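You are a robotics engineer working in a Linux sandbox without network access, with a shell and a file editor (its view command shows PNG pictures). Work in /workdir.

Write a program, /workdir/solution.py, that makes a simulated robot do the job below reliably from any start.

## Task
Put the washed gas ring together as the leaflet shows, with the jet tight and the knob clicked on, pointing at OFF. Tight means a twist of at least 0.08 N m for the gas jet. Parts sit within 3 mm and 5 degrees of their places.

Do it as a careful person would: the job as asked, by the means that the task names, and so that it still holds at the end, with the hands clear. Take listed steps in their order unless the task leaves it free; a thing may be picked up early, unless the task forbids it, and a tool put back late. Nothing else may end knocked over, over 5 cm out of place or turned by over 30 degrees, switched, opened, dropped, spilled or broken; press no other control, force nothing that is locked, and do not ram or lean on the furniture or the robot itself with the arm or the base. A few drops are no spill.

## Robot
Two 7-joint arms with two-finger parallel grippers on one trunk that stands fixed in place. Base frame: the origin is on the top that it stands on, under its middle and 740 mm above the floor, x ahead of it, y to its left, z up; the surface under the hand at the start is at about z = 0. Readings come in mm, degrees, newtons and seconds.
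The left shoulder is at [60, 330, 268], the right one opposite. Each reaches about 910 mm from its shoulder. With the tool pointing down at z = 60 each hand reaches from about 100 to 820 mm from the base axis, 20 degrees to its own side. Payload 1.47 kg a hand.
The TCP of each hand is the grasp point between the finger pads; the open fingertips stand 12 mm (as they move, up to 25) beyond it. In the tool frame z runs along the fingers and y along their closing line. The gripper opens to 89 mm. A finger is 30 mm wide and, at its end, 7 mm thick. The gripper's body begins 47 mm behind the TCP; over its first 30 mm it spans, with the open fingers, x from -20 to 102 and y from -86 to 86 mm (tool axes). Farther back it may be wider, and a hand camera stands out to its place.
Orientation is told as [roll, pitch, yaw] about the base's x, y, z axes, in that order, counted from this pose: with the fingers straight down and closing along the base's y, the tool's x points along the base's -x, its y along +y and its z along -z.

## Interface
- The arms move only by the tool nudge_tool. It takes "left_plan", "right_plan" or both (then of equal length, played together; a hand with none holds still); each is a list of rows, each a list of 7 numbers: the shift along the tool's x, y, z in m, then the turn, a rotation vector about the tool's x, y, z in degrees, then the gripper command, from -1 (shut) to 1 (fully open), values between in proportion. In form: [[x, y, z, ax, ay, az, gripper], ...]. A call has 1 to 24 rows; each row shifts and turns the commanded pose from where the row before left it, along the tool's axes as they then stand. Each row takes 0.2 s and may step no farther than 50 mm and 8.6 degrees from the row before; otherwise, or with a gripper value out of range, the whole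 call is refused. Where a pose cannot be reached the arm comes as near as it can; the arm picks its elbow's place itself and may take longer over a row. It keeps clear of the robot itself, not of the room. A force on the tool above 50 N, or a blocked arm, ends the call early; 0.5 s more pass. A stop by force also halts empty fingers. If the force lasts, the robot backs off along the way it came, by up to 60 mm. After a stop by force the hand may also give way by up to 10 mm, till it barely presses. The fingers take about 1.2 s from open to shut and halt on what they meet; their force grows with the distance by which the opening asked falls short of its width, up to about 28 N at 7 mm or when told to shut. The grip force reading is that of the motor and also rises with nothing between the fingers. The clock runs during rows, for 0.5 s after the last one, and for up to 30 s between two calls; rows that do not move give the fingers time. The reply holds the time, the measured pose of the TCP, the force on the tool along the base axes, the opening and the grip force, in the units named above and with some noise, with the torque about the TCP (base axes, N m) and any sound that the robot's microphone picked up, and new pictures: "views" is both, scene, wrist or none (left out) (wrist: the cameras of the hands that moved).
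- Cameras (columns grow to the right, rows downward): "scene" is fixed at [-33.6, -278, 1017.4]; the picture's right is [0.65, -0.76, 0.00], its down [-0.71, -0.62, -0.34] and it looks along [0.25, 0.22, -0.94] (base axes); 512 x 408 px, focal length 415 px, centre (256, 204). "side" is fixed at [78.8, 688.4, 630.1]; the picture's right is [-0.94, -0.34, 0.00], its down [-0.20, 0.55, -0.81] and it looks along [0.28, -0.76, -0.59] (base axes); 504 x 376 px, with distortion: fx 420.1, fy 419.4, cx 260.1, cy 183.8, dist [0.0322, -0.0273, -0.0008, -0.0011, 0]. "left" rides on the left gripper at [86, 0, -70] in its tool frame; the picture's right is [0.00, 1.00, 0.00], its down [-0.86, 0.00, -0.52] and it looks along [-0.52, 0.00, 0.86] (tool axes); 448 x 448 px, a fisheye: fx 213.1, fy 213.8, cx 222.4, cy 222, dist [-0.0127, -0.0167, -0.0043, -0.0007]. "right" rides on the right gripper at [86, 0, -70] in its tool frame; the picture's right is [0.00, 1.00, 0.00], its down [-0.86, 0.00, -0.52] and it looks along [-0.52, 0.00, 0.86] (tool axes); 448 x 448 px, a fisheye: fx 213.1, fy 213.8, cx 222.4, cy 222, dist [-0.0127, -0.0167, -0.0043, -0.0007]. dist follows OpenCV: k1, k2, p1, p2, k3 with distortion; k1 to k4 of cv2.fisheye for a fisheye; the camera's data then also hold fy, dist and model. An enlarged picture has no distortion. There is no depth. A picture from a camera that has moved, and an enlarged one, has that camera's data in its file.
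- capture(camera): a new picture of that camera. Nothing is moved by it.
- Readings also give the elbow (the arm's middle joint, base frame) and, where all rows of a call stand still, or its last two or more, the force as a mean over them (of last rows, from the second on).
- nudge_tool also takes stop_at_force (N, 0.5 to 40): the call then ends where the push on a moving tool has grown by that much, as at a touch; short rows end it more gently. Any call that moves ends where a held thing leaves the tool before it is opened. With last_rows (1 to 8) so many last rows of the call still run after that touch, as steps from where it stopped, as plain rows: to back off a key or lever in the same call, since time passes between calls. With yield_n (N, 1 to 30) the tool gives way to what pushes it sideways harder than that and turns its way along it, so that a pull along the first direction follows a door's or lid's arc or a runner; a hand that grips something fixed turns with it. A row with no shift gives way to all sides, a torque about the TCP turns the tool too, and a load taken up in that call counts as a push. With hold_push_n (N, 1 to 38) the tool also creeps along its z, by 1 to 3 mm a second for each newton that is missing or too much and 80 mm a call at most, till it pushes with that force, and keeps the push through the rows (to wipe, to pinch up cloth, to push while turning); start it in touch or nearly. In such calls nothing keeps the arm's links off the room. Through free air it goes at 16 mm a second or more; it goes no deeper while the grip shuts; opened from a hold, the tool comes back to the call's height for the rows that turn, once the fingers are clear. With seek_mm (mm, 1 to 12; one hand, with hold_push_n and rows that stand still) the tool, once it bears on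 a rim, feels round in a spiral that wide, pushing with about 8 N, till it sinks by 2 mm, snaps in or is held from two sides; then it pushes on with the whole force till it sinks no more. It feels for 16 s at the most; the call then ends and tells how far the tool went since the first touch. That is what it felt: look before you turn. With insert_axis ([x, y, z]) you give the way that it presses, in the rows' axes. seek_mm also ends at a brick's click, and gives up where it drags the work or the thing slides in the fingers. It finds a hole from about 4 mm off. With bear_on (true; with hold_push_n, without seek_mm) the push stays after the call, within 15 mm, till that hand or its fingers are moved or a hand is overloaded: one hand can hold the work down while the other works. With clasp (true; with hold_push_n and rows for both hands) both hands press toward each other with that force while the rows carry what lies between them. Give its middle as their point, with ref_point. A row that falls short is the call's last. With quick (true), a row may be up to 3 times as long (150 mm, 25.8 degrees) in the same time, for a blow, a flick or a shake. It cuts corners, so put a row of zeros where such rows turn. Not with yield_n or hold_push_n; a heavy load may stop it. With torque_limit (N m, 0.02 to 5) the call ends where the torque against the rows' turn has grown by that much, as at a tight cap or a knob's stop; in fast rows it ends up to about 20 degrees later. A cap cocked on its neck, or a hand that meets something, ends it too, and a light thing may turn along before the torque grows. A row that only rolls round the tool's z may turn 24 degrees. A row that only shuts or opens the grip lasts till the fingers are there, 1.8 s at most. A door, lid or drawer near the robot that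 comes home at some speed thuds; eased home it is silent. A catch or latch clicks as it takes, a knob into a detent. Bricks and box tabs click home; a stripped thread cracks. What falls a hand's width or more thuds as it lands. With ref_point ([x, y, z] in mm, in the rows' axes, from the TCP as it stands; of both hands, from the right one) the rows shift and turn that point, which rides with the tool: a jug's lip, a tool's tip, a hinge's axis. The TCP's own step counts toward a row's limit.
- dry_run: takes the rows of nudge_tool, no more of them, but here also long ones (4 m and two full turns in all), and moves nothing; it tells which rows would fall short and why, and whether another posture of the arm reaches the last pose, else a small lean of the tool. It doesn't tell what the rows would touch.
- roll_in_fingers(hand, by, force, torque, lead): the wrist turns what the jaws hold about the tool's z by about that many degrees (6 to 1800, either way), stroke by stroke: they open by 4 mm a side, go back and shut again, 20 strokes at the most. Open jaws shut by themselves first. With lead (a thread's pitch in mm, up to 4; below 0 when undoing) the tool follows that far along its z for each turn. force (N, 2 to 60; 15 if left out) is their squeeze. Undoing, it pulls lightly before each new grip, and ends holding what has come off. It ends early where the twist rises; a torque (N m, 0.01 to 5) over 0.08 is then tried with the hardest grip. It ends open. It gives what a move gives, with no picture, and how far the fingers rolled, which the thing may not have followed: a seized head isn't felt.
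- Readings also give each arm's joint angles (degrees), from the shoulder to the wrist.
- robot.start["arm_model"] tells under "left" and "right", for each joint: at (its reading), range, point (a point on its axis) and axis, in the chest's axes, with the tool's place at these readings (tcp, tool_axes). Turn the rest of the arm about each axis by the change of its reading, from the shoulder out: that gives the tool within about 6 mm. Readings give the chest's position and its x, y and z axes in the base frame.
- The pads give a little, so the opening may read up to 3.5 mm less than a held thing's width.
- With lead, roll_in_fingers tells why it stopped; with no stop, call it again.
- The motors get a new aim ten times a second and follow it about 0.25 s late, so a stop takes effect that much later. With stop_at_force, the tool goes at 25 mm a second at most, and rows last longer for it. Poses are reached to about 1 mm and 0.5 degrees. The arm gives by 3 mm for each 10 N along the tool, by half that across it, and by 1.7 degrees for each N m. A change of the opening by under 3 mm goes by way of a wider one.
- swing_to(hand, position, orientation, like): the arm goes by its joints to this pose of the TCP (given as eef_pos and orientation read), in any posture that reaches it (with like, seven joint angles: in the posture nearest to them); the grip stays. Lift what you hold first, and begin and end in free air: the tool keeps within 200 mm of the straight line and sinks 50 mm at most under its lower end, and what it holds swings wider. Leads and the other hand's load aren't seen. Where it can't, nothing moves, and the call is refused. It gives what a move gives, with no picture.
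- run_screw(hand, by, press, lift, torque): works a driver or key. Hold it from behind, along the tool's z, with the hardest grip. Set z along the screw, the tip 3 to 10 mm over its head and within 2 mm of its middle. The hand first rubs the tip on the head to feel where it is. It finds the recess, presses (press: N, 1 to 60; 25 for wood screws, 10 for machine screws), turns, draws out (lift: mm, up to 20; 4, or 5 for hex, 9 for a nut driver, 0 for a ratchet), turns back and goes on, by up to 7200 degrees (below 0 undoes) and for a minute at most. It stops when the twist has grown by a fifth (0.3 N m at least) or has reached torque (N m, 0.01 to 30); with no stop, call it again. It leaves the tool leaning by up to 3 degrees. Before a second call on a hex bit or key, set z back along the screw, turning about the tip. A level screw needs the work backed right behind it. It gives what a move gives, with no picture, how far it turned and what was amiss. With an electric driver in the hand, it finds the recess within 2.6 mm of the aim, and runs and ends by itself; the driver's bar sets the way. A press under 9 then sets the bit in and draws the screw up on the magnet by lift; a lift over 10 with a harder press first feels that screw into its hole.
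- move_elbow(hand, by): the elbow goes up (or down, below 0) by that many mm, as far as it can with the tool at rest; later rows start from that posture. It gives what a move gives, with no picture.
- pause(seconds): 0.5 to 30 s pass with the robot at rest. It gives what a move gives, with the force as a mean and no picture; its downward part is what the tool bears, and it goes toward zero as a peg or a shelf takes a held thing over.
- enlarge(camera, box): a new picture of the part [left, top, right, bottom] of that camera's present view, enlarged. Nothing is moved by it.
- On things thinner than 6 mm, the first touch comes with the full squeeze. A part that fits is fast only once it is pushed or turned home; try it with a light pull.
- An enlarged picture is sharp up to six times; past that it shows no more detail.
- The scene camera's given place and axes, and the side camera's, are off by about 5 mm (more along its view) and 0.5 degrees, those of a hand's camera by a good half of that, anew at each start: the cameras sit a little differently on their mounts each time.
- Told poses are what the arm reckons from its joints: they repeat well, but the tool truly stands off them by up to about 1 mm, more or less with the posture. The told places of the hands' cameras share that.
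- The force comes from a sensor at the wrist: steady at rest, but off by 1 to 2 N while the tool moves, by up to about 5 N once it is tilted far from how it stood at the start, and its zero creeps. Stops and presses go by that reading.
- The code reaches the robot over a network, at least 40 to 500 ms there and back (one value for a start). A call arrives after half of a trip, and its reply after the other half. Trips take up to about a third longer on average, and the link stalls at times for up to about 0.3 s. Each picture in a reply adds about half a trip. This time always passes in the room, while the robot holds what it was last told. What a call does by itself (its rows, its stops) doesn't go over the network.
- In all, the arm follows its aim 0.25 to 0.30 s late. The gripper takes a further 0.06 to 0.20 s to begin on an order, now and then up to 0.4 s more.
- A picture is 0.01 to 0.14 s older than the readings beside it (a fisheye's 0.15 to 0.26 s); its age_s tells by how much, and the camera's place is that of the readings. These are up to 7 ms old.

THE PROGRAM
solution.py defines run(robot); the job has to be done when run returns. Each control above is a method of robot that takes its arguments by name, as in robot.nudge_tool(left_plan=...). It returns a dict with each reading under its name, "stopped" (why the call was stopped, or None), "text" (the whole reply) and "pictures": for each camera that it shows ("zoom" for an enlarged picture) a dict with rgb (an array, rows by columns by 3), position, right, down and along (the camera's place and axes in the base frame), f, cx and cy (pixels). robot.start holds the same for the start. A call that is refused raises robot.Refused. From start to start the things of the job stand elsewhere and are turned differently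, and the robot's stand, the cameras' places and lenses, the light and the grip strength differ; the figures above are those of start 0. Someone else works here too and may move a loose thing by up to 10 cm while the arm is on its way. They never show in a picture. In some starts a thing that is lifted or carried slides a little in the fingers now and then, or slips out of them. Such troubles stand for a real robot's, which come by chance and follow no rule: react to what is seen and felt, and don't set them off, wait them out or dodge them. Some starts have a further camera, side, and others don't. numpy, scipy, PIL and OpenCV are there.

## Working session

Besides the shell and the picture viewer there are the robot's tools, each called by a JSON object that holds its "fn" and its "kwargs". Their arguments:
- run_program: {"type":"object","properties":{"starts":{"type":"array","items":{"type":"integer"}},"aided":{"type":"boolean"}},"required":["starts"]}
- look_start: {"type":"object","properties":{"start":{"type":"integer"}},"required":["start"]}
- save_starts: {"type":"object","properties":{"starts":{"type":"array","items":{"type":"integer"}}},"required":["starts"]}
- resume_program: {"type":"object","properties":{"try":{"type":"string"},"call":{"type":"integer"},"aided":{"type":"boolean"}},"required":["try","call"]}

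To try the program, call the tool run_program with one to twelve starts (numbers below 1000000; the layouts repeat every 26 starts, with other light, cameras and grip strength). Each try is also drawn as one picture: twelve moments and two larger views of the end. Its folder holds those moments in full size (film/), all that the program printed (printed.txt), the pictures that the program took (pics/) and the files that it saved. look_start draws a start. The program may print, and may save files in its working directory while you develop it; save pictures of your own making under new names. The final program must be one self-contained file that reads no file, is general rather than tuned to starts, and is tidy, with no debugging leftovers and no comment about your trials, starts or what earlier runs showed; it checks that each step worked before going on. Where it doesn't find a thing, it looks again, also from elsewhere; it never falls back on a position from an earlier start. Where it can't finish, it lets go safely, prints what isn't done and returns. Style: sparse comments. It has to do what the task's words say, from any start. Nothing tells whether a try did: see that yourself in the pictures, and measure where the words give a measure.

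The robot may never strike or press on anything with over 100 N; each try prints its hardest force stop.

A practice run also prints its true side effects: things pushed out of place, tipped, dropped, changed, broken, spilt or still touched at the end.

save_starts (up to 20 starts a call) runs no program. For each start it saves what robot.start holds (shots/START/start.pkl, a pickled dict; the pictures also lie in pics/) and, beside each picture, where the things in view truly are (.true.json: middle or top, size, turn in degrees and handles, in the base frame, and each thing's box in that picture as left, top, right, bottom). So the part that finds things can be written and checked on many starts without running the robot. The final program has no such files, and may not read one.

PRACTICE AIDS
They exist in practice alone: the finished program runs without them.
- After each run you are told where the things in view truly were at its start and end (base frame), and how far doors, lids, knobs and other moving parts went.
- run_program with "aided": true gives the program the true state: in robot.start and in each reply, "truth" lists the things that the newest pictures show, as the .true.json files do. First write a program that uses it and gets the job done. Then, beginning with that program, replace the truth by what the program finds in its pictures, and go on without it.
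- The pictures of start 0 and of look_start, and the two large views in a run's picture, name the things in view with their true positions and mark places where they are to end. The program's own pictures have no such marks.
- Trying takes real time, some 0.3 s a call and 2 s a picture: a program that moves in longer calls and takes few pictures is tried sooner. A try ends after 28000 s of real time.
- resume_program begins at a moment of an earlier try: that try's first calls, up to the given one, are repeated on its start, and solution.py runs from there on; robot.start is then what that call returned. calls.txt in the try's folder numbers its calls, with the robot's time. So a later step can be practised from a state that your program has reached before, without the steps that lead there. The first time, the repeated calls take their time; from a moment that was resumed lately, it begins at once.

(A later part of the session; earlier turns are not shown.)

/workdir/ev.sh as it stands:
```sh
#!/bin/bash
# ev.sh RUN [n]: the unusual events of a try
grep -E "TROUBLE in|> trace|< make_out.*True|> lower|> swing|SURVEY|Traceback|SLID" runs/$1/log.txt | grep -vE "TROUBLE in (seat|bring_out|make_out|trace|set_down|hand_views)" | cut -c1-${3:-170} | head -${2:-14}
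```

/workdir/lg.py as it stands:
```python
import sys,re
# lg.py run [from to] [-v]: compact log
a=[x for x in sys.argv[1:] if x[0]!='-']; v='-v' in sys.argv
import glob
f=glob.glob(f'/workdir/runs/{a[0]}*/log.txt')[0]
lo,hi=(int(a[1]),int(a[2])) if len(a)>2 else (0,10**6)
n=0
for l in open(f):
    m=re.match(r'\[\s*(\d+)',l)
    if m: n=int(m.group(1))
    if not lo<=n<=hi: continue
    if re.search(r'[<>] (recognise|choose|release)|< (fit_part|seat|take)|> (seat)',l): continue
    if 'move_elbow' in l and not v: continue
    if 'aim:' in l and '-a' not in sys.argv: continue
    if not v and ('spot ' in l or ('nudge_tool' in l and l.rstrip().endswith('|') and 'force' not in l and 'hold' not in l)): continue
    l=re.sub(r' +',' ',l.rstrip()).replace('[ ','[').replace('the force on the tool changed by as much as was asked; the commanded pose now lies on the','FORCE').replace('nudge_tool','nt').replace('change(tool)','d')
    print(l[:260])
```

{"fn": "run_program", "kwargs": {"starts": [130,133,134,135,136,142,147,148,149,150,151,152]}}

```text
start 130: the program ran to its end; ended at 827 s after 426 calls; force stops 0; side effects: none; picture: runs/030_start130/film.png
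truly, at the start (base frame, mm): spill dish middle [453.0, 150.0, 10.0], turned -88.0 degrees; mixing tube middle [257.0, 91.0, 15.0], turned -151.0 degrees; burner head middle [466.0, -260.0, 12.0], turned -86.0 degrees; flame ring middle [268.0, 232.0, 6.0], turned -88.0 degrees; ring cover middle [316.0, -265.0, 7.0], turned -90.0 degrees; inner crown middle [229.0, -367.0, 8.0], turned 0.0 degrees; flame cap middle [123.0, -212.0, 8.0], turned 114.0 degrees; pot support middle [296.0, -390.0, 47.0], turned -85.0 degrees; pot support middle [341.0, -385.0, 47.0], turned -85.0 degrees; pot support middle [387.0, -381.0, 47.0], turned -85.0 degrees; pot support middle [433.0, -377.0, 47.0], turned -85.0 degrees; gas jet middle [215.0, 7.0, 10.0], turned -77.0 degrees; gas knob middle [103.0, 8.0, 13.0], turned 134.0 degrees; gas ring body middle [402.0, -75.0, 38.0], turned -90.0 degrees; leaflet middle [640.0, -92.0, 133.0], turned -90.0 degrees; blue draining holder middle [365.0, -387.0, 16.0], turned -85.0 degrees
truly, at the end (base frame, mm): spill dish middle [412.0, -76.0, 68.0], turned -102.0 degrees; mixing tube middle [412.0, -75.0, 79.0], turned 164.0 degrees; burner head middle [412.0, -75.0, 86.0], turned -57.0 degrees; flame ring middle [413.0, -75.0, 93.0], turned -132.0 degrees; ring cover middle [414.0, -75.0, 101.0], turned -76.0 degrees; inner crown middle [412.0, -75.0, 100.0], turned 76.0 degrees; flame cap middle [413.0, -75.0, 110.0], turned 69.0 degrees; pot support middle [364.0, -123.0, 92.0], turned -135.0 degrees; pot support middle [364.0, -27.0, 92.0], turned 135.0 degrees; pot support middle [460.0, -123.0, 92.0], turned -45.0 degrees; pot support middle [460.0, -27.0, 92.0], turned 45.0 degrees; gas jet middle [412.0, -75.0, 74.0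], turned -107.0 degrees; gas knob middle [300.0, -75.0, 73.0], turned -90.0 degrees; blue roasting pan middle [380.0, 665.0, 26.0], turned -90.0 degrees; mill spindle middle [188.0, -697.0, 88.0], turned -90.0 degrees; foil-wrapped potato middle [343.0, 440.0, 24.0], turned 6.0 degrees
The gas ring is together.

start 133: the program ran to its end; ended at 641 s after 377 calls; force stops 0; side effects: none; picture: runs/030_start133/film.png
truly, at the start (base frame, mm): spill dish middle [430.0, 206.0, 10.0], turned -25.0 degrees; mixing tube middle [175.0, 40.0, 15.0], turned -29.0 degrees; burner head middle [539.0, -366.0, 12.0], turned 165.0 degrees; flame ring middle [243.0, 222.0, 6.0], turned -107.0 degrees; ring cover middle [328.0, -265.0, 7.0], turned -77.0 degrees; inner crown middle [178.0, -310.0, 8.0], turned -11.0 degrees; flame cap middle [210.0, -161.0, 8.0], turned -84.0 degrees; pot support middle [251.0, -389.0, 47.0], turned -87.0 degrees; pot support middle [297.0, -386.0, 47.0], turned -87.0 degrees; pot support middle [343.0, -384.0, 47.0], turned -87.0 degrees; pot support middle [389.0, -381.0, 47.0], turned -87.0 degrees; gas jet middle [179.0, -45.0, 10.0], turned 59.0 degrees; gas knob middle [296.0, 70.0, 13.0], turned 13.0 degrees; gas ring body middle [402.0, -75.0, 38.0], turned -90.0 degrees; leaflet middle [634.0, -75.0, 133.0], turned -90.0 degrees; foil-wrapped potato middle [343.0, 354.0, 24.0], turned 12.0 degrees
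truly, at the end (base frame, mm): spill dish middle [412.0, -76.0, 68.0], turned -25.0 degrees; mixing tube middle [412.0, -75.0, 79.0], turned -74.0 degrees; burner head middle [412.0, -75.0, 86.0], turned -150.0 degrees; flame ring middle [413.0, -75.0, 93.0], turned -153.0 degrees; ring cover middle [413.0, -74.0, 101.0], turned -45.0 degrees; inner crown middle [412.0, -75.0, 100.0], turned 33.0 degrees; flame cap middle [412.0, -74.0, 110.0], turned -84.0 degrees; pot support middle [364.0, -123.0, 92.0], turned -135.0 degrees; pot support middle [364.0, -27.0, 92.0], turned 135.0 degrees; pot support middle [460.0, -123.0, 92.0], turned -45.0 degrees; pot support middle [460.0, -27.0, 92.0], turned 45.0 degrees; gas jet middle [412.0, -75.0, 74.0], turned 48.0 degrees; gas knob middle [300.0, -75.0, 73.0], turned -90.0 degrees; blue roasting pan middle [380.0, 665.0, 26.0], turned -90.0 degrees; mill spindle middle [188.0, -697.0, 88.0], turned -90.0 degrees; foil-wrapped potato middle [343.0, 440.0, 24.0], turned 6.0 degrees
The gas ring is together.

start 134: the program ran to its end; ended at 1243 s after 602 calls; force stops 0; side effects: none; picture: runs/030_start134/film.png
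truly, at the start (base frame, mm): spill dish middle [440.0, 154.0, 10.0], turned -98.0 degrees; mixing tube middle [94.0, -231.0, 15.0], turned -29.0 degrees; burner head middle [457.0, -255.0, 12.0], turned -82.0 degrees; flame ring middle [264.0, 213.0, 6.0], turned 160.0 degrees; ring cover middle [316.0, -265.0, 7.0], turned -90.0 degrees; inner crown middle [140.0, -145.0, 8.0], turned -24.0 degrees; flame cap middle [193.0, -36.0, 8.0], turned 158.0 degrees; pot support middle [246.0, -376.0, 47.0], turned -87.0 degrees; pot support middle [292.0, -374.0, 47.0], turned -87.0 degrees; pot support middle [338.0, -372.0, 47.0], turned -87.0 degrees; pot support middle [384.0, -369.0, 47.0], turned -87.0 degrees; gas jet middle [172.0, 50.0, 10.0], turned -151.0 degrees; gas knob middle [103.0, 82.0, 13.0], turned 40.0 degrees; gas ring body middle [402.0, -75.0, 38.0], turned -90.0 degrees; blue draining holder middle [315.0, -376.0, 16.0], turned -87.0 degrees; leaflet middle [634.0, -75.0, 133.0], turned -90.0 degrees
truly, at the end (base frame, mm): spill dish middle [412.0, -76.0, 68.0], turned -95.0 degrees; mixing tube middle [412.0, -75.0, 79.0], turned -178.0 degrees; burner head middle [413.0, -75.0, 86.0], turned -51.0 degrees; flame ring middle [413.0, -75.0, 93.0], turned 147.0 degrees; ring cover middle [412.0, -75.0, 101.0], turned -74.0 degrees; inner crown middle [412.0, -75.0, 100.0], turned -55.0 degrees; flame cap middle [412.0, -74.0, 110.0], turned 128.0 degrees; pot support middle [364.0, -123.0, 92.0], turned -135.0 degrees; pot support middle [364.0, -27.0, 93.0], turned 134.0 degrees; pot support middle [460.0, -123.0, 92.0], turned -45.0 degrees; pot support middle [460.0, -27.0, 92.0], turned 45.0 degrees; gas jet middle [412.0, -75.0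, 74.0], turned 164.0 degrees; gas knob middle [300.0, -75.0, 73.0], turned -90.0 degrees; blue roasting pan middle [380.0, 665.0, 26.0], turned -90.0 degrees; mill spindle middle [188.0, -697.0, 88.0], turned -90.0 degrees; foil-wrapped potato middle [343.0, 440.0, 24.0], turned 6.0 degrees
The gas ring is together.

start 135: the program ran to its end; ended at 794 s after 388 calls; force stops 0; side effects: none; picture: runs/030_start135/film.png
truly, at the start (base frame, mm): spill dish middle [435.0, 213.0, 10.0], turned 87.0 degrees; mixing tube middle [244.0, -225.0, 15.0], turned -145.0 degrees; burner head middle [577.0, -330.0, 12.0], turned 76.0 degrees; flame ring middle [266.0, 229.0, 6.0], turned -155.0 degrees; ring cover middle [343.0, -206.0, 7.0], turned -84.0 degrees; inner crown middle [125.0, -134.0, 8.0], turned 59.0 degrees; flame cap middle [205.0, 85.0, 8.0], turned -28.0 degrees; pot support middle [180.0, -338.0, 47.0], turned -91.0 degrees; pot support middle [226.0, -339.0, 47.0], turned -91.0 degrees; pot support middle [272.0, -340.0, 47.0], turned -91.0 degrees; pot support middle [318.0, -340.0, 47.0], turned -91.0 degrees; gas jet middle [182.0, 21.0, 10.0], turned 65.0 degrees; gas knob middle [117.0, 145.0, 13.0], turned -19.0 degrees; gas ring body middle [402.0, -25.0, 38.0], turned -90.0 degrees; foil-wrapped potato middle [343.0, 404.0, 24.0], turned 12.0 degrees; foil-wrapped potato middle [233.0, 404.0, 24.0], turned -10.0 degrees
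truly, at the end (base frame, mm): spill dish middle [411.0, -25.0, 68.0], turned 71.0 degrees; mixing tube middle [412.0, -25.0, 79.0], turned -131.0 degrees; burner head middle [412.0, -25.0, 86.0], turned 120.0 degrees; flame ring middle [412.0, -25.0, 93.0], turned 161.0 degrees; ring cover middle [412.0, -25.0, 101.0], turned -69.0 degrees; inner crown middle [412.0, -25.0, 100.0], turned 45.0 degrees; flame cap middle [412.0, -25.0, 110.0], turned -73.0 degrees; pot support middle [364.0, -73.0, 92.0], turned -135.0 degrees; pot support middle [364.0, 23.0, 92.0], turned 135.0 degrees; pot support middle [460.0, -73.0, 92.0], turned -45.0 degrees; pot support middle [460.0, 23.0, 92.0], turned 45.0 degrees; gas jet middle [412.0, -25.0, 74.0], turned 33.0 degrees; gas knob middle [300.0, -25.0, 73.0], turned -90.0 degrees; foil-wrapped potato middle [343.0, 490.0, 24.0], turned 6.0 degrees; mill spindle middle [188.0, -647.0, 88.0], turned -90.0 degrees; blue roasting pan middle [380.0, 715.0, 26.0], turned -90.0 degrees
The gas ring is together.

start 136: the program ran to its end; ended at 770 s after 450 calls; force stops 1, the hardest at 50 N; side effects: none; picture: runs/030_start136/film.png
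truly, at the start (base frame, mm): spill dish middle [422.0, -135.0, 10.0], turned -97.0 degrees; mixing tube middle [265.0, -220.0, 15.0], turned 151.0 degrees; burner head middle [457.0, -564.0, 12.0], turned -85.0 degrees; flame ring middle [243.0, -75.0, 6.0], turned -179.0 degrees; ring cover middle [311.0, -567.0, 7.0], turned -97.0 degrees; inner crown middle [187.0, -443.0, 8.0], turned -147.0 degrees; flame cap middle [87.0, -594.0, 8.0], turned 127.0 degrees; pot support middle [274.0, -689.0, 47.0], turned -87.0 degrees; pot support middle [320.0, -687.0, 47.0], turned -87.0 degrees; pot support middle [366.0, -685.0, 47.0], turned -87.0 degrees; pot support middle [412.0, -682.0, 47.0], turned -87.0 degrees; gas jet middle [164.0, -330.0, 10.0], turned -76.0 degrees; gas knob middle [158.0, -259.0, 13.0], turned 76.0 degrees; foil-wrapped potato middle [343.0, 54.0, 24.0], turned 12.0 degrees; foil-wrapped potato middle [233.0, 54.0, 24.0], turned -10.0 degrees; foil-wrapped potato middle [343.0, 140.0, 24.0], turned 6.0 degrees
truly, at the end (base frame, mm): spill dish middle [412.0, -374.0, 68.0], turned -127.0 degrees; mixing tube middle [413.0, -375.0, 79.0], turned 150.0 degrees; burner head middle [413.0, -375.0, 86.0], turned -74.0 degrees; flame ring middle [413.0, -375.0, 93.0], turned 167.0 degrees; ring cover middle [413.0, -375.0, 101.0], turned -51.0 degrees; inner crown middle [412.0, -375.0, 100.0], turned -67.0 degrees; flame cap middle [412.0, -375.0, 110.0], turned -158.0 degrees; pot support middle [364.0, -422.0, 92.0], turned -135.0 degrees; pot support middle [364.0, -327.0, 92.0], turned 135.0 degrees; pot support middle [460.0, -422.0, 92.0], turned -45.0 degrees; pot support middle [460.0, -327.0, 92.0], turned 45.0 degrees; gas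 jet middle [412.0, -375.0, 74.0], turned -147.0 degrees; gas knob middle [300.0, -375.0, 73.0], turned -90.0 degrees; top nut middle [130.0, -837.0, 9.0], turned -90.0 degrees; white mill head middle [218.0, -823.0, 17.0], turned -90.0 degrees; blue roasting pan middle [380.0, 365.0, 26.0], turned -90.0 degrees
The gas ring is together.

start 142: the program ran to its end; ended at 734 s after 420 calls; force stops 0; side effects: none; picture: runs/030_start142/film.png
truly, at the start (base frame, mm): spill dish middle [359.0, 269.0, 10.0], turned 102.0 degrees; mixing tube middle [156.0, -218.0, 15.0], turned -123.0 degrees; burner head middle [400.0, -206.0, 12.0], turned -83.0 degrees; flame ring middle [198.0, 211.0, 6.0], turned -100.0 degrees; ring cover middle [257.0, -203.0, 7.0], turned 174.0 degrees; inner crown middle [140.0, 46.0, 8.0], turned -71.0 degrees; flame cap middle [66.0, -179.0, 8.0], turned 94.0 degrees; pot support middle [172.0, -316.0, 47.0], turned -99.0 degrees; pot support middle [218.0, -323.0, 47.0], turned -99.0 degrees; pot support middle [263.0, -331.0, 47.0], turned -99.0 degrees; pot support middle [309.0, -338.0, 47.0], turned -99.0 degrees; gas jet middle [156.0, 112.0, 10.0], turned 41.0 degrees; gas knob middle [28.0, 120.0, 13.0], turned 136.0 degrees; leaflet middle [584.0, -25.0, 133.0], turned -90.0 degrees; gas ring body middle [352.0, -25.0, 38.0], turned -90.0 degrees; foil-wrapped potato middle [293.0, 404.0, 24.0], turned 12.0 degrees
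truly, at the end (base frame, mm): spill dish middle [362.0, -26.0, 68.0], turned 101.0 degrees; mixing tube middle [362.0, -25.0, 79.0], turned -107.0 degrees; burner head middle [362.0, -24.0, 86.0], turned -52.0 degrees; flame ring middle [363.0, -25.0, 93.0], turned -144.0 degrees; ring cover middle [363.0, -24.0, 101.0], turned -170.0 degrees; inner crown middle [362.0, -25.0, 100.0], turned -117.0 degrees; flame cap middle [362.0, -24.0, 110.0], turned 49.0 degrees; pot support middle [314.0, -73.0, 92.0], turned -135.0 degrees; pot support middle [314.0, 23.0, 92.0], turned 135.0 degrees; pot support middle [410.0, -73.0, 92.0], turned -45.0 degrees; pot support middle [410.0, 23.0, 92.0], turned 45.0 degrees; gas jet middle [362.0, -25.0, 74.0], turned -5.0 degrees; gas knob middle [250.0, -25.0, 73.0], turned -90.0 degrees; mill spindle middle [138.0, -647.0, 88.0], turned -90.0 degrees; foil-wrapped potato middle [293.0, 490.0, 24.0], turned 6.0 degrees; blue roasting pan middle [330.0, 715.0, 26.0], turned -90.0 degrees
The gas ring is together.

start 147: the program ran to its end; ended at 717 s after 378 calls; force stops 0; side effects: none; picture: runs/030_start147/film.png
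truly, at the start (base frame, mm): spill dish middle [438.0, 176.0, 10.0], turned -96.0 degrees; mixing tube middle [105.0, -109.0, 15.0], turned 166.0 degrees; burner head middle [507.0, -324.0, 12.0], turned -66.0 degrees; flame ring middle [279.0, 224.0, 6.0], turned -100.0 degrees; ring cover middle [293.0, -207.0, 7.0], turned -83.0 degrees; inner crown middle [88.0, -226.0, 8.0], turned 13.0 degrees; flame cap middle [175.0, -136.0, 8.0], turned 24.0 degrees; pot support middle [247.0, -343.0, 47.0], turned -85.0 degrees; pot support middle [292.0, -339.0, 47.0], turned -85.0 degrees; pot support middle [338.0, -335.0, 47.0], turned -85.0 degrees; pot support middle [384.0, -331.0, 47.0], turned -85.0 degrees; gas jet middle [207.0, 108.0, 10.0], turned 98.0 degrees; gas knob middle [110.0, 42.0, 13.0], turned 23.0 degrees; gas ring body middle [402.0, -25.0, 38.0], turned -90.0 degrees; leaflet middle [634.0, -25.0, 133.0], turned -90.0 degrees; blue draining holder middle [316.0, -340.0, 16.0], turned -85.0 degrees
truly, at the end (base frame, mm): spill dish middle [412.0, -24.0, 68.0], turned -95.0 degrees; mixing tube middle [412.0, -25.0, 79.0], turned 136.0 degrees; burner head middle [412.0, -25.0, 86.0], turned -21.0 degrees; flame ring middle [412.0, -25.0, 93.0], turned -144.0 degrees; ring cover middle [412.0, -25.0, 101.0], turned -68.0 degrees; inner crown middle [412.0, -25.0, 100.0], turned -18.0 degrees; flame cap middle [412.0, -25.0, 110.0], turned 9.0 degrees; pot support middle [364.0, -73.0, 92.0], turned -135.0 degrees; pot support middle [364.0, 23.0, 92.0], turned 135.0 degrees; pot support middle [460.0, -73.0, 92.0], turned -45.0 degrees; pot support middle [460.0, 23.0, 92.0], turned 45.0 degrees; gas jet middle [412.0, -25.0, 74.0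], turned 53.0 degrees; gas knob middle [300.0, -25.0, 73.0], turned -90.0 degrees; foil-wrapped potato middle [343.0, 490.0, 24.0], turned 6.0 degrees; mill spindle middle [188.0, -647.0, 88.0], turned -90.0 degrees; blue roasting pan middle [380.0, 715.0, 26.0], turned -90.0 degrees
The gas ring is together.

start 148: the program ran to its end; ended at 1076 s after 1020 calls; force stops 1, the hardest at 50 N; side effects: burner support1 is still touched; picture: runs/030_start148/film.png
truly, at the start (base frame, mm): spill dish middle [395.0, 270.0, 10.0], turned -84.0 degrees; mixing tube middle [170.0, -16.0, 15.0], turned -41.0 degrees; burner head middle [406.0, -202.0, 12.0], turned -84.0 degrees; flame ring middle [233.0, 180.0, 6.0], turned 106.0 degrees; ring cover middle [260.0, -208.0, 7.0], turned -87.0 degrees; inner crown middle [101.0, -153.0, 8.0], turned 97.0 degrees; flame cap middle [115.0, -229.0, 8.0], turned -170.0 degrees; pot support middle [247.0, -319.0, 47.0], turned -93.0 degrees; pot support middle [293.0, -321.0, 47.0], turned -93.0 degrees; pot support middle [338.0, -324.0, 47.0], turned -93.0 degrees; pot support middle [384.0, -327.0, 47.0], turned -93.0 degrees; gas jet middle [118.0, -47.0, 10.0], turned 98.0 degrees; gas knob middle [55.0, 122.0, 13.0], turned 176.0 degrees; blue draining holder middle [315.0, -326.0, 16.0], turned -93.0 degrees; gas ring body middle [352.0, -25.0, 38.0], turned -90.0 degrees; leaflet middle [588.0, 13.0, 133.0], turned -90.0 degrees
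truly, at the end (base frame, mm): spill dish middle [362.0, -26.0, 68.0], turned -112.0 degrees; mixing tube middle [363.0, -24.0, 79.0], turned -57.0 degrees; burner head middle [363.0, -25.0, 86.0], turned -55.0 degrees; flame ring middle [363.0, -25.0, 93.0], turned 61.0 degrees; ring cover middle [363.0, -24.0, 101.0], turned -73.0 degrees; inner crown middle [362.0, -25.0, 100.0], turned 22.0 degrees; flame cap middle [362.0, -25.0, 110.0], turned 145.0 degrees; pot support middle [315.0, -73.0, 92.0], turned -135.0 degrees; pot support middle [314.0, 24.0, 92.0], turned 135.0 degrees; pot support middle [410.0, -73.0, 92.0], turned -45.0 degrees; pot support middle [410.0, 23.0, 92.0], turned 45.0 degrees; gas jet middle [362.0, -25.0, 74.0], turned 68.0 degrees; gas knob middle [56.0, 126.0, 13.0], turned 175.0 degrees; gas ring body middle [352.0, -25.0, 38.0], turned -90.0 degrees; blue draining holder middle [315.0, -326.0, 16.0], turned -93.0 degrees; foil-wrapped potato middle [293.0, 490.0, 24.0], turned 6.0 degrees
Stopped: the arm cannot bring the gas knob to its place. Not fitted: gas knob

start 149: the program ran to its end; ended at 696 s after 429 calls; force stops 0; side effects: none; picture: runs/030_start149/film.png
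truly, at the start (base frame, mm): spill dish middle [436.0, 187.0, 10.0], turned -90.0 degrees; mixing tube middle [92.0, -40.0, 15.0], turned 62.0 degrees; burner head middle [534.0, -316.0, 12.0], turned 168.0 degrees; flame ring middle [285.0, 222.0, 6.0], turned -103.0 degrees; ring cover middle [332.0, -205.0, 7.0], turned -97.0 degrees; inner crown middle [190.0, -25.0, 8.0], turned -87.0 degrees; flame cap middle [134.0, 185.0, 8.0], turned 88.0 degrees; pot support middle [204.0, -317.0, 47.0], turned -99.0 degrees; pot support middle [250.0, -325.0, 47.0], turned -99.0 degrees; pot support middle [295.0, -332.0, 47.0], turned -99.0 degrees; pot support middle [341.0, -339.0, 47.0], turned -99.0 degrees; gas jet middle [237.0, 100.0, 10.0], turned -105.0 degrees; gas knob middle [100.0, 21.0, 13.0], turned -147.0 degrees; gas ring body middle [402.0, -25.0, 38.0], turned -90.0 degrees; foil-wrapped potato middle [343.0, 404.0, 24.0], turned 12.0 degrees; foil-wrapped potato middle [233.0, 404.0, 24.0], turned -10.0 degrees
truly, at the end (base frame, mm): spill dish middle [411.0, -26.0, 68.0], turned -105.0 degrees; mixing tube middle [413.0, -25.0, 79.0], turned 61.0 degrees; burner head middle [413.0, -25.0, 86.0], turned -150.0 degrees; flame ring middle [412.0, -24.0, 93.0], turned -133.0 degrees; ring cover middle [413.0, -25.0, 101.0], turned -82.0 degrees; inner crown middle [412.0, -25.0, 100.0], turned -101.0 degrees; flame cap middle [412.0, -25.0, 110.0], turned 29.0 degrees; pot support middle [364.0, -73.0, 92.0], turned -135.0 degrees; pot support middle [364.0, 23.0, 92.0], turned 135.0 degrees; pot support middle [460.0, -73.0, 92.0], turned -45.0 degrees; pot support middle [460.0, 23.0, 92.0], turned 45.0 degrees; gas jet middle [412.0,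 -25.0, 74.0], turned -135.0 degrees; gas knob middle [300.0, -25.0, 73.0], turned -89.0 degrees; foil-wrapped potato middle [343.0, 490.0, 24.0], turned 6.0 degrees; mill spindle middle [188.0, -647.0, 88.0], turned -90.0 degrees; blue roasting pan middle [380.0, 715.0, 26.0], turned -90.0 degrees
The gas ring is together.

start 150: the program ran to its end; ended at 812 s after 413 calls; force stops 0; side effects: none; picture: runs/030_start150/film.png
truly, at the start (base frame, mm): spill dish middle [428.0, 50.0, 10.0], turned -159.0 degrees; mixing tube middle [205.0, -103.0, 15.0], turned 41.0 degrees; burner head middle [434.0, -354.0, 12.0], turned -87.0 degrees; flame ring middle [216.0, 144.0, 6.0], turned -91.0 degrees; ring cover middle [268.0, -362.0, 7.0], turned -84.0 degrees; inner crown middle [148.0, -399.0, 8.0], turned -147.0 degrees; flame cap middle [195.0, -195.0, 8.0], turned 42.0 degrees; pot support middle [280.0, -491.0, 47.0], turned -82.0 degrees; pot support middle [325.0, -484.0, 47.0], turned -82.0 degrees; pot support middle [371.0, -478.0, 47.0], turned -82.0 degrees; pot support middle [416.0, -471.0, 47.0], turned -82.0 degrees; gas jet middle [155.0, -118.0, 10.0], turned 37.0 degrees; gas knob middle [290.0, -19.0, 13.0], turned -56.0 degrees; clear mill barrel middle [328.0, -703.0, 35.0], turned -90.0 degrees; mill spindle middle [188.0, -797.0, 88.0], turned -90.0 degrees; white mill foot middle [203.0, -710.0, 15.0], turned -90.0 degrees
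truly, at the end (base frame, mm): spill dish middle [413.0, -174.0, 68.0], turned 125.0 degrees; mixing tube middle [412.0, -175.0, 79.0], turned 27.0 degrees; burner head middle [412.0, -175.0, 86.0], turned -57.0 degrees; flame ring middle [413.0, -175.0, 93.0], turned -150.0 degrees; ring cover middle [413.0, -174.0, 101.0], turned -54.0 degrees; inner crown middle [412.0, -175.0, 100.0], turned -132.0 degrees; flame cap middle [412.0, -174.0, 110.0], turned -18.0 degrees; pot support middle [364.0, -223.0, 92.0], turned -135.0 degrees; pot support middle [364.0, -127.0, 92.0], turned 135.0 degrees; pot support middle [460.0, -222.0, 92.0], turned -45.0 degrees; pot support middle [460.0, -127.0, 92.0], turned 45.0 degrees; gas jet middle [412.0, -175.0, 74.0], turned 6.0 degrees; gas knob middle [300.0, -175.0, 73.0], turned -90.0 degrees; blue roasting pan middle [380.0, 565.0, 26.0], turned -90.0 degrees; salt grinding ring middle [113.0, -717.0, 8.0], turned -90.0 degrees; mill spindle middle [188.0, -797.0, 88.0], turned -90.0 degrees
The gas ring is together.

start 151: the program ran to its end; ended at 833 s after 409 calls; force stops 0; side effects: none; picture: runs/030_start151/film.png
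truly, at the start (base frame, mm): spill dish middle [346.0, 211.0, 10.0], turned -81.0 degrees; mixing tube middle [85.0, 5.0, 15.0], turned 159.0 degrees; burner head middle [371.0, -214.0, 12.0], turned -89.0 degrees; flame ring middle [193.0, 177.0, 6.0], turned 176.0 degrees; ring cover middle [241.0, -212.0, 7.0], turned -86.0 degrees; inner crown middle [152.0, -15.0, 8.0], turned -169.0 degrees; flame cap middle [56.0, -217.0, 8.0], turned 27.0 degrees; pot support middle [211.0, -328.0, 47.0], turned -86.0 degrees; pot support middle [257.0, -325.0, 47.0], turned -86.0 degrees; pot support middle [303.0, -322.0, 47.0], turned -86.0 degrees; pot support middle [349.0, -319.0, 47.0], turned -86.0 degrees; gas jet middle [165.0, 53.0, 10.0], turned 24.0 degrees; gas knob middle [84.0, 98.0, 13.0], turned 21.0 degrees; gas ring body middle [352.0, -25.0, 38.0], turned -90.0 degrees; leaflet middle [584.0, -25.0, 133.0], turned -90.0 degrees; blue draining holder middle [280.0, -327.0, 16.0], turned -86.0 degrees
truly, at the end (base frame, mm): spill dish middle [361.0, -25.0, 68.0], turned -111.0 degrees; mixing tube middle [362.0, -24.0, 79.0], turned 129.0 degrees; burner head middle [362.0, -25.0, 86.0], turned -60.0 degrees; flame ring middle [363.0, -24.0, 93.0], turned 132.0 degrees; ring cover middle [362.0, -24.0, 101.0], turned -71.0 degrees; inner crown middle [362.0, -25.0, 100.0], turned 162.0 degrees; flame cap middle [362.0, -25.0, 110.0], turned -18.0 degrees; pot support middle [314.0, -72.0, 92.0], turned -135.0 degrees; pot support middle [314.0, 23.0, 92.0], turned 135.0 degrees; pot support middle [410.0, -72.0, 92.0], turned -45.0 degrees; pot support middle [410.0, 23.0, 92.0], turned 45.0 degrees; gas jet middle [362.0, -25.0, 74.0], turned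 -5.0 degrees; gas knob middle [250.0, -25.0, 73.0], turned -90.0 degrees; mill spindle middle [138.0, -647.0, 88.0], turned -90.0 degrees; foil-wrapped potato middle [293.0, 490.0, 24.0], turned 6.0 degrees; blue roasting pan middle [330.0, 715.0, 26.0], turned -90.0 degrees
The gas ring is together.

start 152: the program ran to its end; ended at 670 s after 369 calls; force stops 0; side effects: none; picture: runs/030_start152/film.png
truly, at the start (base frame, mm): spill dish middle [365.0, 220.0, 10.0], turned 158.0 degrees; mixing tube middle [83.0, 138.0, 15.0], turned 113.0 degrees; burner head middle [377.0, -223.0, 12.0], turned -97.0 degrees; flame ring middle [203.0, 246.0, 6.0], turned -173.0 degrees; ring cover middle [248.0, -219.0, 7.0], turned -89.0 degrees; inner crown middle [81.0, -63.0, 8.0], turned 91.0 degrees; flame cap middle [106.0, -205.0, 8.0], turned 169.0 degrees; pot support middle [207.0, -329.0, 47.0], turned -93.0 degrees; pot support middle [253.0, -331.0, 47.0], turned -93.0 degrees; pot support middle [299.0, -333.0, 47.0], turned -93.0 degrees; pot support middle [345.0, -335.0, 47.0], turned -93.0 degrees; gas jet middle [223.0, 128.0, 10.0], turned 127.0 degrees; gas knob middle [164.0, 134.0, 13.0], turned -14.0 degrees; leaflet middle [584.0, -25.0, 133.0], turned -90.0 degrees; gas ring body middle [352.0, -25.0, 38.0], turned -90.0 degrees; blue draining holder middle [276.0, -336.0, 16.0], turned -93.0 degrees
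truly, at the end (base frame, mm): spill dish middle [362.0, -25.0, 68.0], turned 130.0 degrees; mixing tube middle [362.0, -24.0, 79.0], turned 57.0 degrees; burner head middle [362.0, -24.0, 86.0], turned -60.0 degrees; flame ring middle [363.0, -25.0, 93.0], turned 143.0 degrees; ring cover middle [363.0, -25.0, 101.0], turned -74.0 degrees; inner crown middle [363.0, -25.0, 100.0], turned 77.0 degrees; flame cap middle [362.0, -25.0, 110.0], turned 154.0 degrees; pot support middle [314.0, -73.0, 92.0], turned -135.0 degrees; pot support middle [314.0, 23.0, 92.0], turned 135.0 degrees; pot support middle [410.0, -73.0, 92.0], turned -45.0 degrees; pot support middle [410.0, 23.0, 92.0], turned 45.0 degrees; gas jet middle [362.0, -25.0, 74.0], turned 81.0 degrees; gas knob middle [250.0, -25.0, 73.0], turned -90.0 degrees; mill spindle middle [138.0, -647.0, 88.0], turned -90.0 degrees; foil-wrapped potato middle [293.0, 490.0, 24.0], turned 6.0 degrees; blue roasting pan middle [330.0, 715.0, 26.0], turned -90.0 degrees
The gas ring is together.
```

```bash
cd /workdir; for d in runs/030_start*; do echo "== $d"; ./ev.sh ${d#runs/} 9 190; done
```

```text
== runs/030_start130
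[206  463.9] > lower inner crown[ 466.4  -260.59    9.82   -0.34   -0.04   40.07] .
[250  532.4] > lower flame cap[257.3   91.56   9.77  -0.25  -0.04  -0.05] .
[397  774.2] > lower gas knob[ 256.99   91.21    9.51    0.03   -0.   -139.67] .
== runs/030_start133
[199  406.4] > lower inner crown[ 328.76 -266.09   10.02   -0.22   -0.12   19.9 ] .
== runs/030_start134
[ 47  125.8] ! TROUBLE in take the spill dish is not where it was
[ 59  141.6] ! TROUBLE in take the spill dish is not where it was
[ 61  144.5] > trace spill dish[506.67 215.23  -0.    -0.     0.     0.02]
[ 72  169.9] SURVEY spill dish [506.67 215.23   9.5 ] 30 3 24s best [(23.3, [506.0, 215.0, 7.0]), (19.9, [499.0, 214.0, 20.0])] truth []
[ 72  169.9] < make_out spill dish[506.75 216.21   0.     0.     0.    15.77] = True
[ 79  188.7] ! TROUBLE in take the spill dish is not where it was
[ 81  191.7] > trace spill dish[506.85 215.07  -0.    -0.     0.    15.76]
[ 92  217.0] SURVEY spill dish [506.85 215.07   9.5 ] 30 3 25s best [(23.3, [506.0, 215.0, 7.0]), (20.2, [502.0, 211.0, 20.0])] truth []
[ 92  217.0] < make_out spill dish[506.91 216.35   0.     0.     0.    16.18] = True
== runs/030_start135
[ 65  153.3]    SLID gas jet [-0.21  1.38 -0.66] 0 True
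[283  613.7] ! TROUBLE in take the fingers missed the pot support
== runs/030_start136
[ 67  133.6] > lower gas jet[ 421.49 -134.26   10.17   -0.12   -0.47  -20.04] .
[229  428.4] > trace inner crown[ 293.41 -147.88   15.96   -0.2    -1.06   98.68]
[239  443.2] SURVEY inner crown [ 293.3  -147.95    0.  ] 200 3 39s best [(20.8, [313.0, -150.0, 10.0]), (19.2, [313.0, -151.0, 10.0])] truth []
[249  479.0] SURVEY inner crown [ 313.3  -149.71   10.4 ] 30 3 24s best [(21.9, [313.0, -150.0, 8.0]), (19.8, [314.0, -151.0, 10.0])] truth []
[249  479.0] < make_out inner crown[ 313.58 -150.53    0.      0.      0.    -81.85] = True
[418  721.0] > lower gas knob[ 314.17 -151.42   10.1     0.24   -0.29 -179.47] .
== runs/030_start142
[ 48  116.7]    SLID spill dish [-0.6  -0.33 -1.4 ] 0 True
[101  289.2] > lower mixing tube[343.04 173.94   9.91   0.11   0.11  39.98] .
[238  460.7] > lower flame cap[168.13 153.22   9.31  -0.23  -0.04  -0.03] .
== runs/030_start147
[199  442.2] > lower inner crown[207.52 107.85   9.96  -0.08  -0.06  -0.1 ] .
== runs/030_start148
[ 42  105.5]    SLID spill dish [-0.67  1.21 -0.68] 0 True
[220  430.8]    SLID flame cap [-0.98 -1.14 -0.76] 0 True
[224  437.2] > lower flame cap[233.27 179.7    9.43  -0.17   0.   -19.78] .
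[395  674.4] > lower gas knob[ 54.94 121.72   9.27  -0.27  -0.76 -93.69] .
[411  697.7] ! TROUBLE in insert the arm cannot bring the gas knob to its place
[439  700.7] > lower gas knob[ 55.32 121.37  39.32  -0.88  -1.2  -94.28] .
[455  725.4] ! TROUBLE in insert the arm cannot bring the gas knob to its place
[483  728.4] > lower gas knob[ 54.85 121.1   39.2   -1.1   -1.11 -94.12] .
[499  753.3] ! TROUBLE in insert the arm cannot bring the gas knob to its place
== runs/030_start149
[ 95  289.7] > lower mixing tube[200.    94.36   9.23  -0.14   0.19  40.07] .
[400  656.1] > lower gas knob[ 331.22 -205.68   11.05   -0.24   -0.16  -60.18] .
== runs/030_start150
[138  361.9]    SLID flame ring [-1.39 -0.08 -0.69] 0 True
[189  448.1] > lower inner crown[ 434.95 -354.8     9.38    0.2     0.1     0.01] .
[256  535.2] > lower flame cap[429.81  49.92   9.38  -0.12   0.15  -0.02] .
== runs/030_start151
[104  321.0] > lower mixing tube[343.26 175.26   9.92  -0.13  -0.15  -0.12] .
[253  554.9] > lower flame cap[192.85 176.77   9.69  -0.02   0.05   0.06] .
== runs/030_start152
[ 42  104.5]    SLID spill dish [ 1.05 -0.71 -1.32] 0 True
[212  445.8] > lower flame cap[ 377.79 -223.15    9.76   -0.42    0.16  -39.96] .
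[227  463.5]    SLID flame cap [-0.97 -1.12 -1.13] 0 True
[314  587.5]    SLID pot support [-1.02  1.1  -2.78] 1 True
```

```bash
cd /workdir && python3 lg.py 030_start148 362 441 -v | cut -c1-260 | grep -v "FIT" | awk '/dry_run/{c++; if(c%8!=1) next} {print}' | head -70; grep -n "50 N\|above\|blocked" runs/030_start148/log.txt | cut -c1-400 | head
```

```text
[363 665.1] nt r 3 [55.3 122. 53.3] [0.1 0. -102.2] F [-0.6 -0.8 0.3] T [0.12 -0.09 0.01] w 45.5 E 537 |
[365 667.1] nt r 2 [55.4 122.1 53.5] [0.1 0.1 -102.2] F [-0.2 -0.6 0.3] T [0.1 -0.03 0.01] w 45.5 E 537 |
[366 668.5] nt r 12 {'stop_at_force': 8} [55.2 122.4 24.6] [0.1 0. -102.3] F [-0.7 -1.2 0.5] T [0.18 -0.1 0. ] w 45.5 E 526 |
[367 671.7] nt r 1 [55.3 122.4 25.1] [0.1 0.1 -102.3] F [-0.4 -0.9 0.6] T [0.16 -0.04 0. ] w 35.6 E 527 |
[368 673.2] nt r 2 [55. 122.3 34.4] [0.1 0. -102.3] F [-0.7 -1.3 0.4] T [0.19 -0.09 0. ] w 35.6 E 531 |
[369 674.4] TOOK gas knob w 36 z 5.3 tool tilt 0 part tilt 1
[369 674.4] > set_down gas knob[54.93 121.75 9.25 -0.25 -0.68 -93.77]
[370 674.4] dry_run right right hand would fall short: row 2 (row 2: the arm would meet the other arm; short by 19.0 mm and 0.0 degrees; another posture of the arm reaches the last pose)
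[378 674.4] dry_run right right hand would fall short: row 2 (row 2: the arm would meet the other arm; short by 19.0 mm and 0.0 degrees; another posture of the arm reaches the last pose)
[386 674.4] dry_run right right hand would fall short: row 2 (row 2: the arm would meet the other arm; short by 19.0 mm and 0.0 degrees; another posture of the arm reaches the last pose)
[394 674.4] dry_run right right hand would fall short: row 2 (row 2: the arm would meet the other arm; short by 19.0 mm and 0.0 degrees; another posture of the arm reaches the last pose)
[395 674.4] > lower gas knob[54.94 121.72 9.27 -0.27 -0.76 -93.69] .
[396 674.4] nt r 10 {'stop_at_force': 5} [55.4 122.4 24.7] [0.1 0.1 -102.3] F [-0.3 -0.9 1.2] T [0.11 -0.07 0.01] w 35.6 E 527 | stopped in row 10 (right hand): FORCE row's line, as far along as the tool got
[397 683.9] nt r 1 [55.4 122.4 24.7] [0.1 0.1 -102.2] F [-0.6 -1. 0.4] T [0.15 -0.09 0. ] w 42.2 E 527 |
[398 685.6] nt r 3 [55.2 122.6 65.3] [0.1 0.1 -102.3] F [-0.6 -0.9 0.6] T [0.14 -0.08 0. ] w 42.2 E 541 |
[398 686.9] < lower gas knob[55.35 121.87 0. -0. -0. -93.6 ] = None
[398 686.9] < set_down gas knob[55.35 121.87 0. -0. -0. -93.6 ] = None
[398 686.9] < bring_out gas knob[55.35 121.87 0. -0. -0. -93.6 ] = None
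[398 686.9] > search .
[398 686.9] < search = None
[399 686.9] move_elbow r 0 {'hand': 'right', 'by': 300} [55.1 122.7 65.3] [0.1 0. -102.3] F [-0.4 -1.2 0.3] T [0.17 -0.05 0. ] w 42.2 E 541 | right hand out of reach, approached as far as the arm can: row 1
[399 687.9] > take gas knob[55.35 121.87 0. -0. -0. -93.6 ] . .
[401 687.9] nt r 3 [55.1 122.3 92.8] [0.1 0.1 -93.7] F [-0.4 -0.8 0.6] T [0.1 -0.06 0. ] w 27.7 E 549 |
[404 689.4] nt r 3 [54.5 122.1 54.5] [0.1 0.1 -93.7] F [-0.5 -1.2 0.9] T [0.17 -0.08 0. ] w 27.7 E 537 |
[406 691.4] nt r 2 [55.7 121.9 54.6] [0.1 0.1 -94.2] F [-0.3 -0.7 0.6] T [0.11 -0.04 0.01] w 27.7 E 537 |
[407 692.9] nt r 7 {'stop_at_force': 8} [55.6 122.4 37.8] [0.1 0.1 -94.2] F [-0.1 -0.8 0.1] T [0.13 -0.02 0.01] w 27.7 E 531 |
[408 695.1] nt r 1 [55.7 122.4 38. ] [0.1 0.1 -94.2] F [-0.3 -1. 0.9] T [0.14 -0.06 0. ] w 11.9 E 532 |
[409 696.6] nt r 2 [55.7 121.7 47.9] [0.1 0.1 -94.2] F [-0.3 -0.8 -0.2] T [0.11 -0.04 0. ] w 11.9 E 534 |
[410 697.7] TOOK gas knob w 11.6 z 13.5 tool tilt 0 part tilt 1
[410 697.7] > insert gas knob[55.8 120.85 9.62 -0.94 -1.37 -94.22] gas ring body[361.69 -24.73 0. -0. 0. 0.02] . 12 0 5
[411 697.7] ! TROUBLE in insert the arm cannot bring the gas knob to its place
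[411 697.7] > back_off gas knob[55.8 120.85 9.62 -0.94 -1.37 -94.22] False
[412 697.7] nt r 2 [55.2 122.2 78. ] [0.1 0.1 -94.2] F [-1. -1. 0.3] T [0.14 -0.13 0.01] w 11.9 E 545 |
[413 699.7] move_elbow r 0 {'hand': 'right', 'by': 300} [55.3 122.3 77.8] [0.1 0.1 -94.2] F [-1. -0.9 0. ] T [0.14 -0.13 0.01] w 11.9 E 545 | right hand out of reach, approached as far as the arm can: row 1
[413 700.7] < back_off gas knob[55.4 121.45 39.52 -0.94 -1.37 -94.22] = None
[413 700.7] > set_down gas knob[55.4 121.45 39.52 -0.94 -1.37 -94.22]
[420 700.7] dry_run right right hand would fall short: row 2, 3 (row 2: the arm would meet the other arm; short by 43.0 mm and 0.0 degrees; another posture of the arm reaches the last pose)
[428 700.7] dry_run right right hand would fall short: row 2, 3, 4 (row 2: the arm would meet the other arm; short by 43.0 mm and 0.0 degrees; another posture of the arm reaches the last pose)
[436 700.7] dry_run right right hand would fall short: row 2 (row 2: the arm would meet the other arm; short by 43.0 mm and 0.0 degrees; another posture of the arm reaches the last pose)
[439 700.7] > lower gas knob[55.32 121.37 39.32 -0.88 -1.2 -94.28] .
[440 700.7] nt r 22 {'stop_at_force': 5} [55.1 122.3 37.9] [0.1 0.1 -94.2] F [-0.2 -0.6 0.5] T [0.12 -0.03 0.01] w 11.9 E 531 | stopped in row 22 (right hand): FORCE row's line, as far along as the tool got
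[441 712.1] nt r 1 [55.1 122.2 37.8] [0.1 0.1 -94.2] F [-0.6 -0.8 0.2] T [0.11 -0.08 0.01] w 18.8 E 531 |
1964:[1020 1074.4]    swing_to r 0 {'hand': 'right', 'position': [26.04126032841328, -718.3919322557807, 340.0], 'orientation': [0.0, 0.0, 69.0], 'like': [79.2, -33.3, -48.1, 126.7, -24.7, 78.2, -138.4]} [194.5 -35.2 107.6] [   0.3  -26.4 -140.7] F [-2.  -0.5  5.1] T [ 0.4  -0.61  0.1 ] w 18.8 E 558 | stops so far: 1, the hardest at 50 N stopped (right hand): the force on the tool passed its limit
1966:[1020 1076.3] ! TROUBLE in swing the right arm was stopped (stopped (right hand): the force on the tool passed its limit at 50 N (the readings are from after the stop); the commanded pose is now the measured one)
```

```bash
cd /workdir && python3 lg.py 030_start148 345 363 -v | cut -c1-260 | head -30;  python3 lg.py 030_start148 1010 1030 -v | cut -c1-300 | tail -22; python3 lg.py 030_start148 411 411 -v | cut -c1-300;  grep -n "50 N\|above\|blocked" runs/030_start136/log.txt | cut -c1-400 | head -3
```

```text
[345 643.0] FIT sight gas ring body score 0.77 n 317 d [-0.47 -0.13 0. 0. -0. 0.14] in body [-0.42 -0.25 -0. 0. 0. -0.14]
[346 643.0] FIT inspect_load pot support score 0.85 n 89 d [0.42 -0.19 -0.08 0.2 0.26 -0.14] in body [-64.4 -64.6 88.3 0.1 0.89 45.28]
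[347 643.0] nt r 2 [303.4 -84.3 163.4] [0.2 -0.6 -135. ] F [-0.6 -0.9 -0.7] T [0.14 -0.08 0. ] w 9.9 E 562 |
[348 645.3] nt r 3 {'stop_at_force': 8} [302.7 -84.1 154.3] [0.1 -0.6 -135. ] F [-0.4 -1.2 -0.6] T [0.18 -0.05 0.01] w 9.9 E 563 |
[349 646.6] nt r 24 {'stop_at_force': 8} [303. -83.8 132.5] [0.1 -0.7 -135. ] F [-1.3 -1.6 5. ] T [-0.01 0.14 0. ] w 9.9 E 564 |
[350 652.1] nt r 4 {'stop_at_force': 8} [303.2 -83.8 132.5] [0.1 -0.6 -135. ] F [-1.2 -1. 0.9] T [0.13 -0.1 0. ] w 9.9 E 564 | stopped in row 4 (right hand): FORCE row's line, as far along as the tool got
[350 654.0] < insert pot support[296.81 -89.65 57.98 -0.28 1.28 44.8 ] gas ring body[361.69 -24.73 0. -0. 0. 0.02] = None
[350 654.0] > finish pot support[296.81 -89.65 57.98 -0.28 1.28 44.8 ] pot support
[351 654.0] nt r 1 [303.1 -84.9 132.7] [0.1 -0.6 -135. ] F [-0.3 -0.7 0.2] T [0.1 -0.04 -0.01] w 16.5 E 564 |
[352 655.7] nt r 3 [302.7 -84.8 172.6] [0.1 -0.3 -135. ] F [-0.4 -0.9 0.3] T [0.15 -0.06 0. ] w 16.5 E 561 |
[352 657.0] > is_seated pot support[296.71 -90.75 58.18 -0.28 1.28 44.8 ] pot support
[353 657.0] FIT is_seated pot support score 0.83 n 104 d [0.23 0.04 -0.87 0.39 -1.71 0.1 ] in body [-64.86 -64.92 58.36 -0.7 2.73 44.89]
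[353 657.0] < is_seated pot support[296.67 -89.81 57.51 -0.39 0.95 45.02] = .
[353 657.0] < finish pot support[296.67 -89.81 57.51 -0.39 0.95 45.02] = None
[353 657.0] > fit_part gas knob
[353 657.0] > search .
[353 657.0] < search = None
[354 657.0] move_elbow r 0 {'hand': 'right', 'by': 300} [302.6 -84.8 172.3] [0.1 -0.4 -135. ] F [-0.3 -0.6 0.4] T [0.09 -0.05 -0.01] w 16.5 E 561 | right hand out of reach, approached as far as the arm can: row 1
[354 658.4] > take gas knob[59.09 121.41 -0. 0. 0. -96.5 ] . .
[355 658.4] dry_run right right hand would fall short: row 4, 5 (row 4: the arm would meet the other arm; short by 8.0 mm and 1.0 degrees; another posture of the arm reaches the last pose)
[355 658.4] > bring_out gas knob[59.09 121.41 -0. 0. 0. -96.5 ]
[356 658.4] move_elbow r 0 {'hand': 'right', 'by': 300} [302.6 -84.8 172.3] [0.1 -0.4 -135. ] F [-0.3 -0.5 0.3] T [0.08 -0.05 0. ] w 16.5 E 561 | right hand out of reach, approached as far as the arm can: row 1
[356 659.6] > take gas knob[59.09 121.41 -0. 0. 0. -96.5 ] . .
[357 659.6] dry_run right right hand would fall short: row 4, 5 (row 4: the arm would meet the other arm; short by 8.0 mm and 1.0 degrees; another posture of the arm reaches the last pose)
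[358 659.6] dry_run right right hand would fall short: row 4, 5, 6 (row 4: the arm would meet the other arm; short by 18.0 mm and 2.0 degrees; another posture of the arm reaches the last pose)
[360 659.6] nt r 15 [59.3 121.3 78.5] [0.1 0. -104.6] F [-0.1 -0.7 0.5] T [0.09 0. 0. ] w 45.5 E 545 |
[361 665.1] FIT sight gas knob score 0.75 n 232 d [0.25 -4.06 -0.01 -0. 0. -2.48] in body [-306.41 147.54 -0.02 0. -0. -94.04]
[361 665.1] FIT sight gas knob score 0.75 n 232 d [-1.16 0.02 0. -0. 0. -2.5 ] in body [-306.41 147.54 -0.02 0. -0. -94.02]
[363 665.1] nt r 3 [55.3 122. 53.3] [0.1 0. -102.2] F [-0.6 -0.8 0.3] T [0.12 -0.09 0.01] w 45.5 E 537 |
[1010 1055.8] dry_run right right hand would fall short: row 2, 3 (row 2: the arm would meet the other arm; short by 43.0 mm and 0.0 degrees; another posture of the arm reaches the last pose)
[1011 1055.8] FIT inspect_load gas knob score 0.91 n 172 d [-0.06 -0.05 0.14 0.04 0.12 0.06] in body [-305.38 149.9 39.31 -1.06 -0.87 -95.08]
[1011 1055.8] > lower gas knob[56.25 125.04 39.33 -1.06 -0.87 -95.06] .
[1012 1055.8] nt r 22 {'stop_at_force': 5} [55.7 126.9 38.1] [-0.1 0.1 -95. ] F [-0.4 -0.5 0.6] T [0.07 -0.05 0.01] w 11.9 E 527 | stopped in row 22 (right hand): FORCE row's line, as far along as the tool got
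[1013 1067.2] nt r 1 [56.3 125.6 38. ] [-0.1 0.1 -95. ] F [-0.2 -0.8 -0.1] T [0.12 -0.01 0.01] w 18.8 E 528 |
[1014 1068.6] nt r 3 [56.4 126.2 78.2] [-0.1 0.2 -95. ] F [-0.5 -0.8 -0.1] T [0.13 -0.06 0.01] w 18.8 E 542 |
[1014 1069.9] < lower gas knob[56.15 124.84 0. -0. -0. -95.06] = None
[1014 1069.9] < set_down gas knob[56.15 124.84 0. -0. -0. -95.06] = None
[1015 1069.9] move_elbow r 0 {'hand': 'right', 'by': 300} [56.2 126.1 77.9] [-0.1 0.1 -95. ] F [-0.9 -0.9 0.1] T [0.13 -0.12 0.01] w 18.8 E 541 | right hand out of reach, approached as far as the arm can: row 1
[1016 1070.9] nt r 24 [55.6 126.4 137.8] [-0.1 0.2 -95. ] F [-0.4 -1. 0.1] T [0.16 -0.04 0. ] w 18.8 E 556 | right hand out of reach, approached as far as the arm can: row 3 (row 3: the arm would meet the other arm; short by 29.0 mm and 0.0 degrees)
[1017 1072.3] move_elbow r 0 {'hand': 'right', 'by': 300} [55.5 126.3 137.4] [-0.1 0.1 -95. ] F [-0.6 -0.7 0. ] T [0.12 -0.08 0.01] w 18.8 E 556 | right hand out of reach, approached as far as the arm can: row 1
[1018 1073.3] dry_run right right hand would fall short: row 1, 2, 3 (row 1: the arm would meet the other arm; short by 50.0 mm and 0.0 degrees; another posture of the arm reaches the last pose)
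[1019 1073.3] nt r 5 [55.5 126.3 137.4] [-0.1 0.1 -95. ] F [-0.6 -0.6 0.4] T [0.11 -0.06 0.01] w 18.8 E 556 | right hand out of reach, approached as far as the arm can: row 1 (row 1: the arm would meet the other arm; short by 41.0 mm and 0.0 degrees)
[1019 1074.4] > swing [26.04 -718.39 340. 101.95 -148.34 -0. ]
[1020 1074.4] swing_to r 0 {'hand': 'right', 'position': [26.04126032841328, -718.3919322557807, 340.0], 'orientation': [0.0, 0.0, 69.0], 'like': [79.2, -33.3, -48.1, 126.7, -24.7, 78.2, -138.4]} [194.5 -35.2 107.6] [0.3 -26.4 -140.7] F [-2. -0.5 5.1] T [0.4 -
[1020 1076.3] ! TROUBLE in swing the right arm was stopped (stopped (right hand): the force on the tool passed its limit at 50 N (the readings are from after the stop); the commanded pose is now the measured one)
[1020 1076.3] < leave = None
[411 697.7] dry_run right right hand would fall short: row 2, 3 (row 2: the arm would meet the other arm; short by 43.0 mm and 0.0 degrees; another posture of the arm reaches the last pose)
[411 697.7] ! TROUBLE in insert the arm cannot bring the gas knob to its place
[411 697.7] > back_off gas knob[55.8 120.85 9.62 -0.94 -1.37 -94.22] False
515:[226  416.0]    nudge_tool r 24  [ 294.3 -146.6   43.1] [   0.3  -13.8 -123.1] F [0.  0.4 0.2] T [-0.01  0.07 -0.03] w 0.0 E 541 | stops so far: 1, the hardest at 50 N stopped in row 24 (right hand): the force on the tool passed its limit at 50 N (the readings are from after the stop); the commanded pose is now the measured one
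517:[226  424.3] ! TROUBLE in set_down the right arm was stopped (stopped in row 24 (right hand): the force on the tool passed its limit at 50 N (the readings are from after the stop); the commanded pose is now the measured one)
518:[226  424.3] ! TROUBLE in bring_out the right arm was stopped (stopped in row 24 (right hand): the force on the tool passed its limit at 50 N (the readings are from after the stop); the commanded pose is now the measured one)
```

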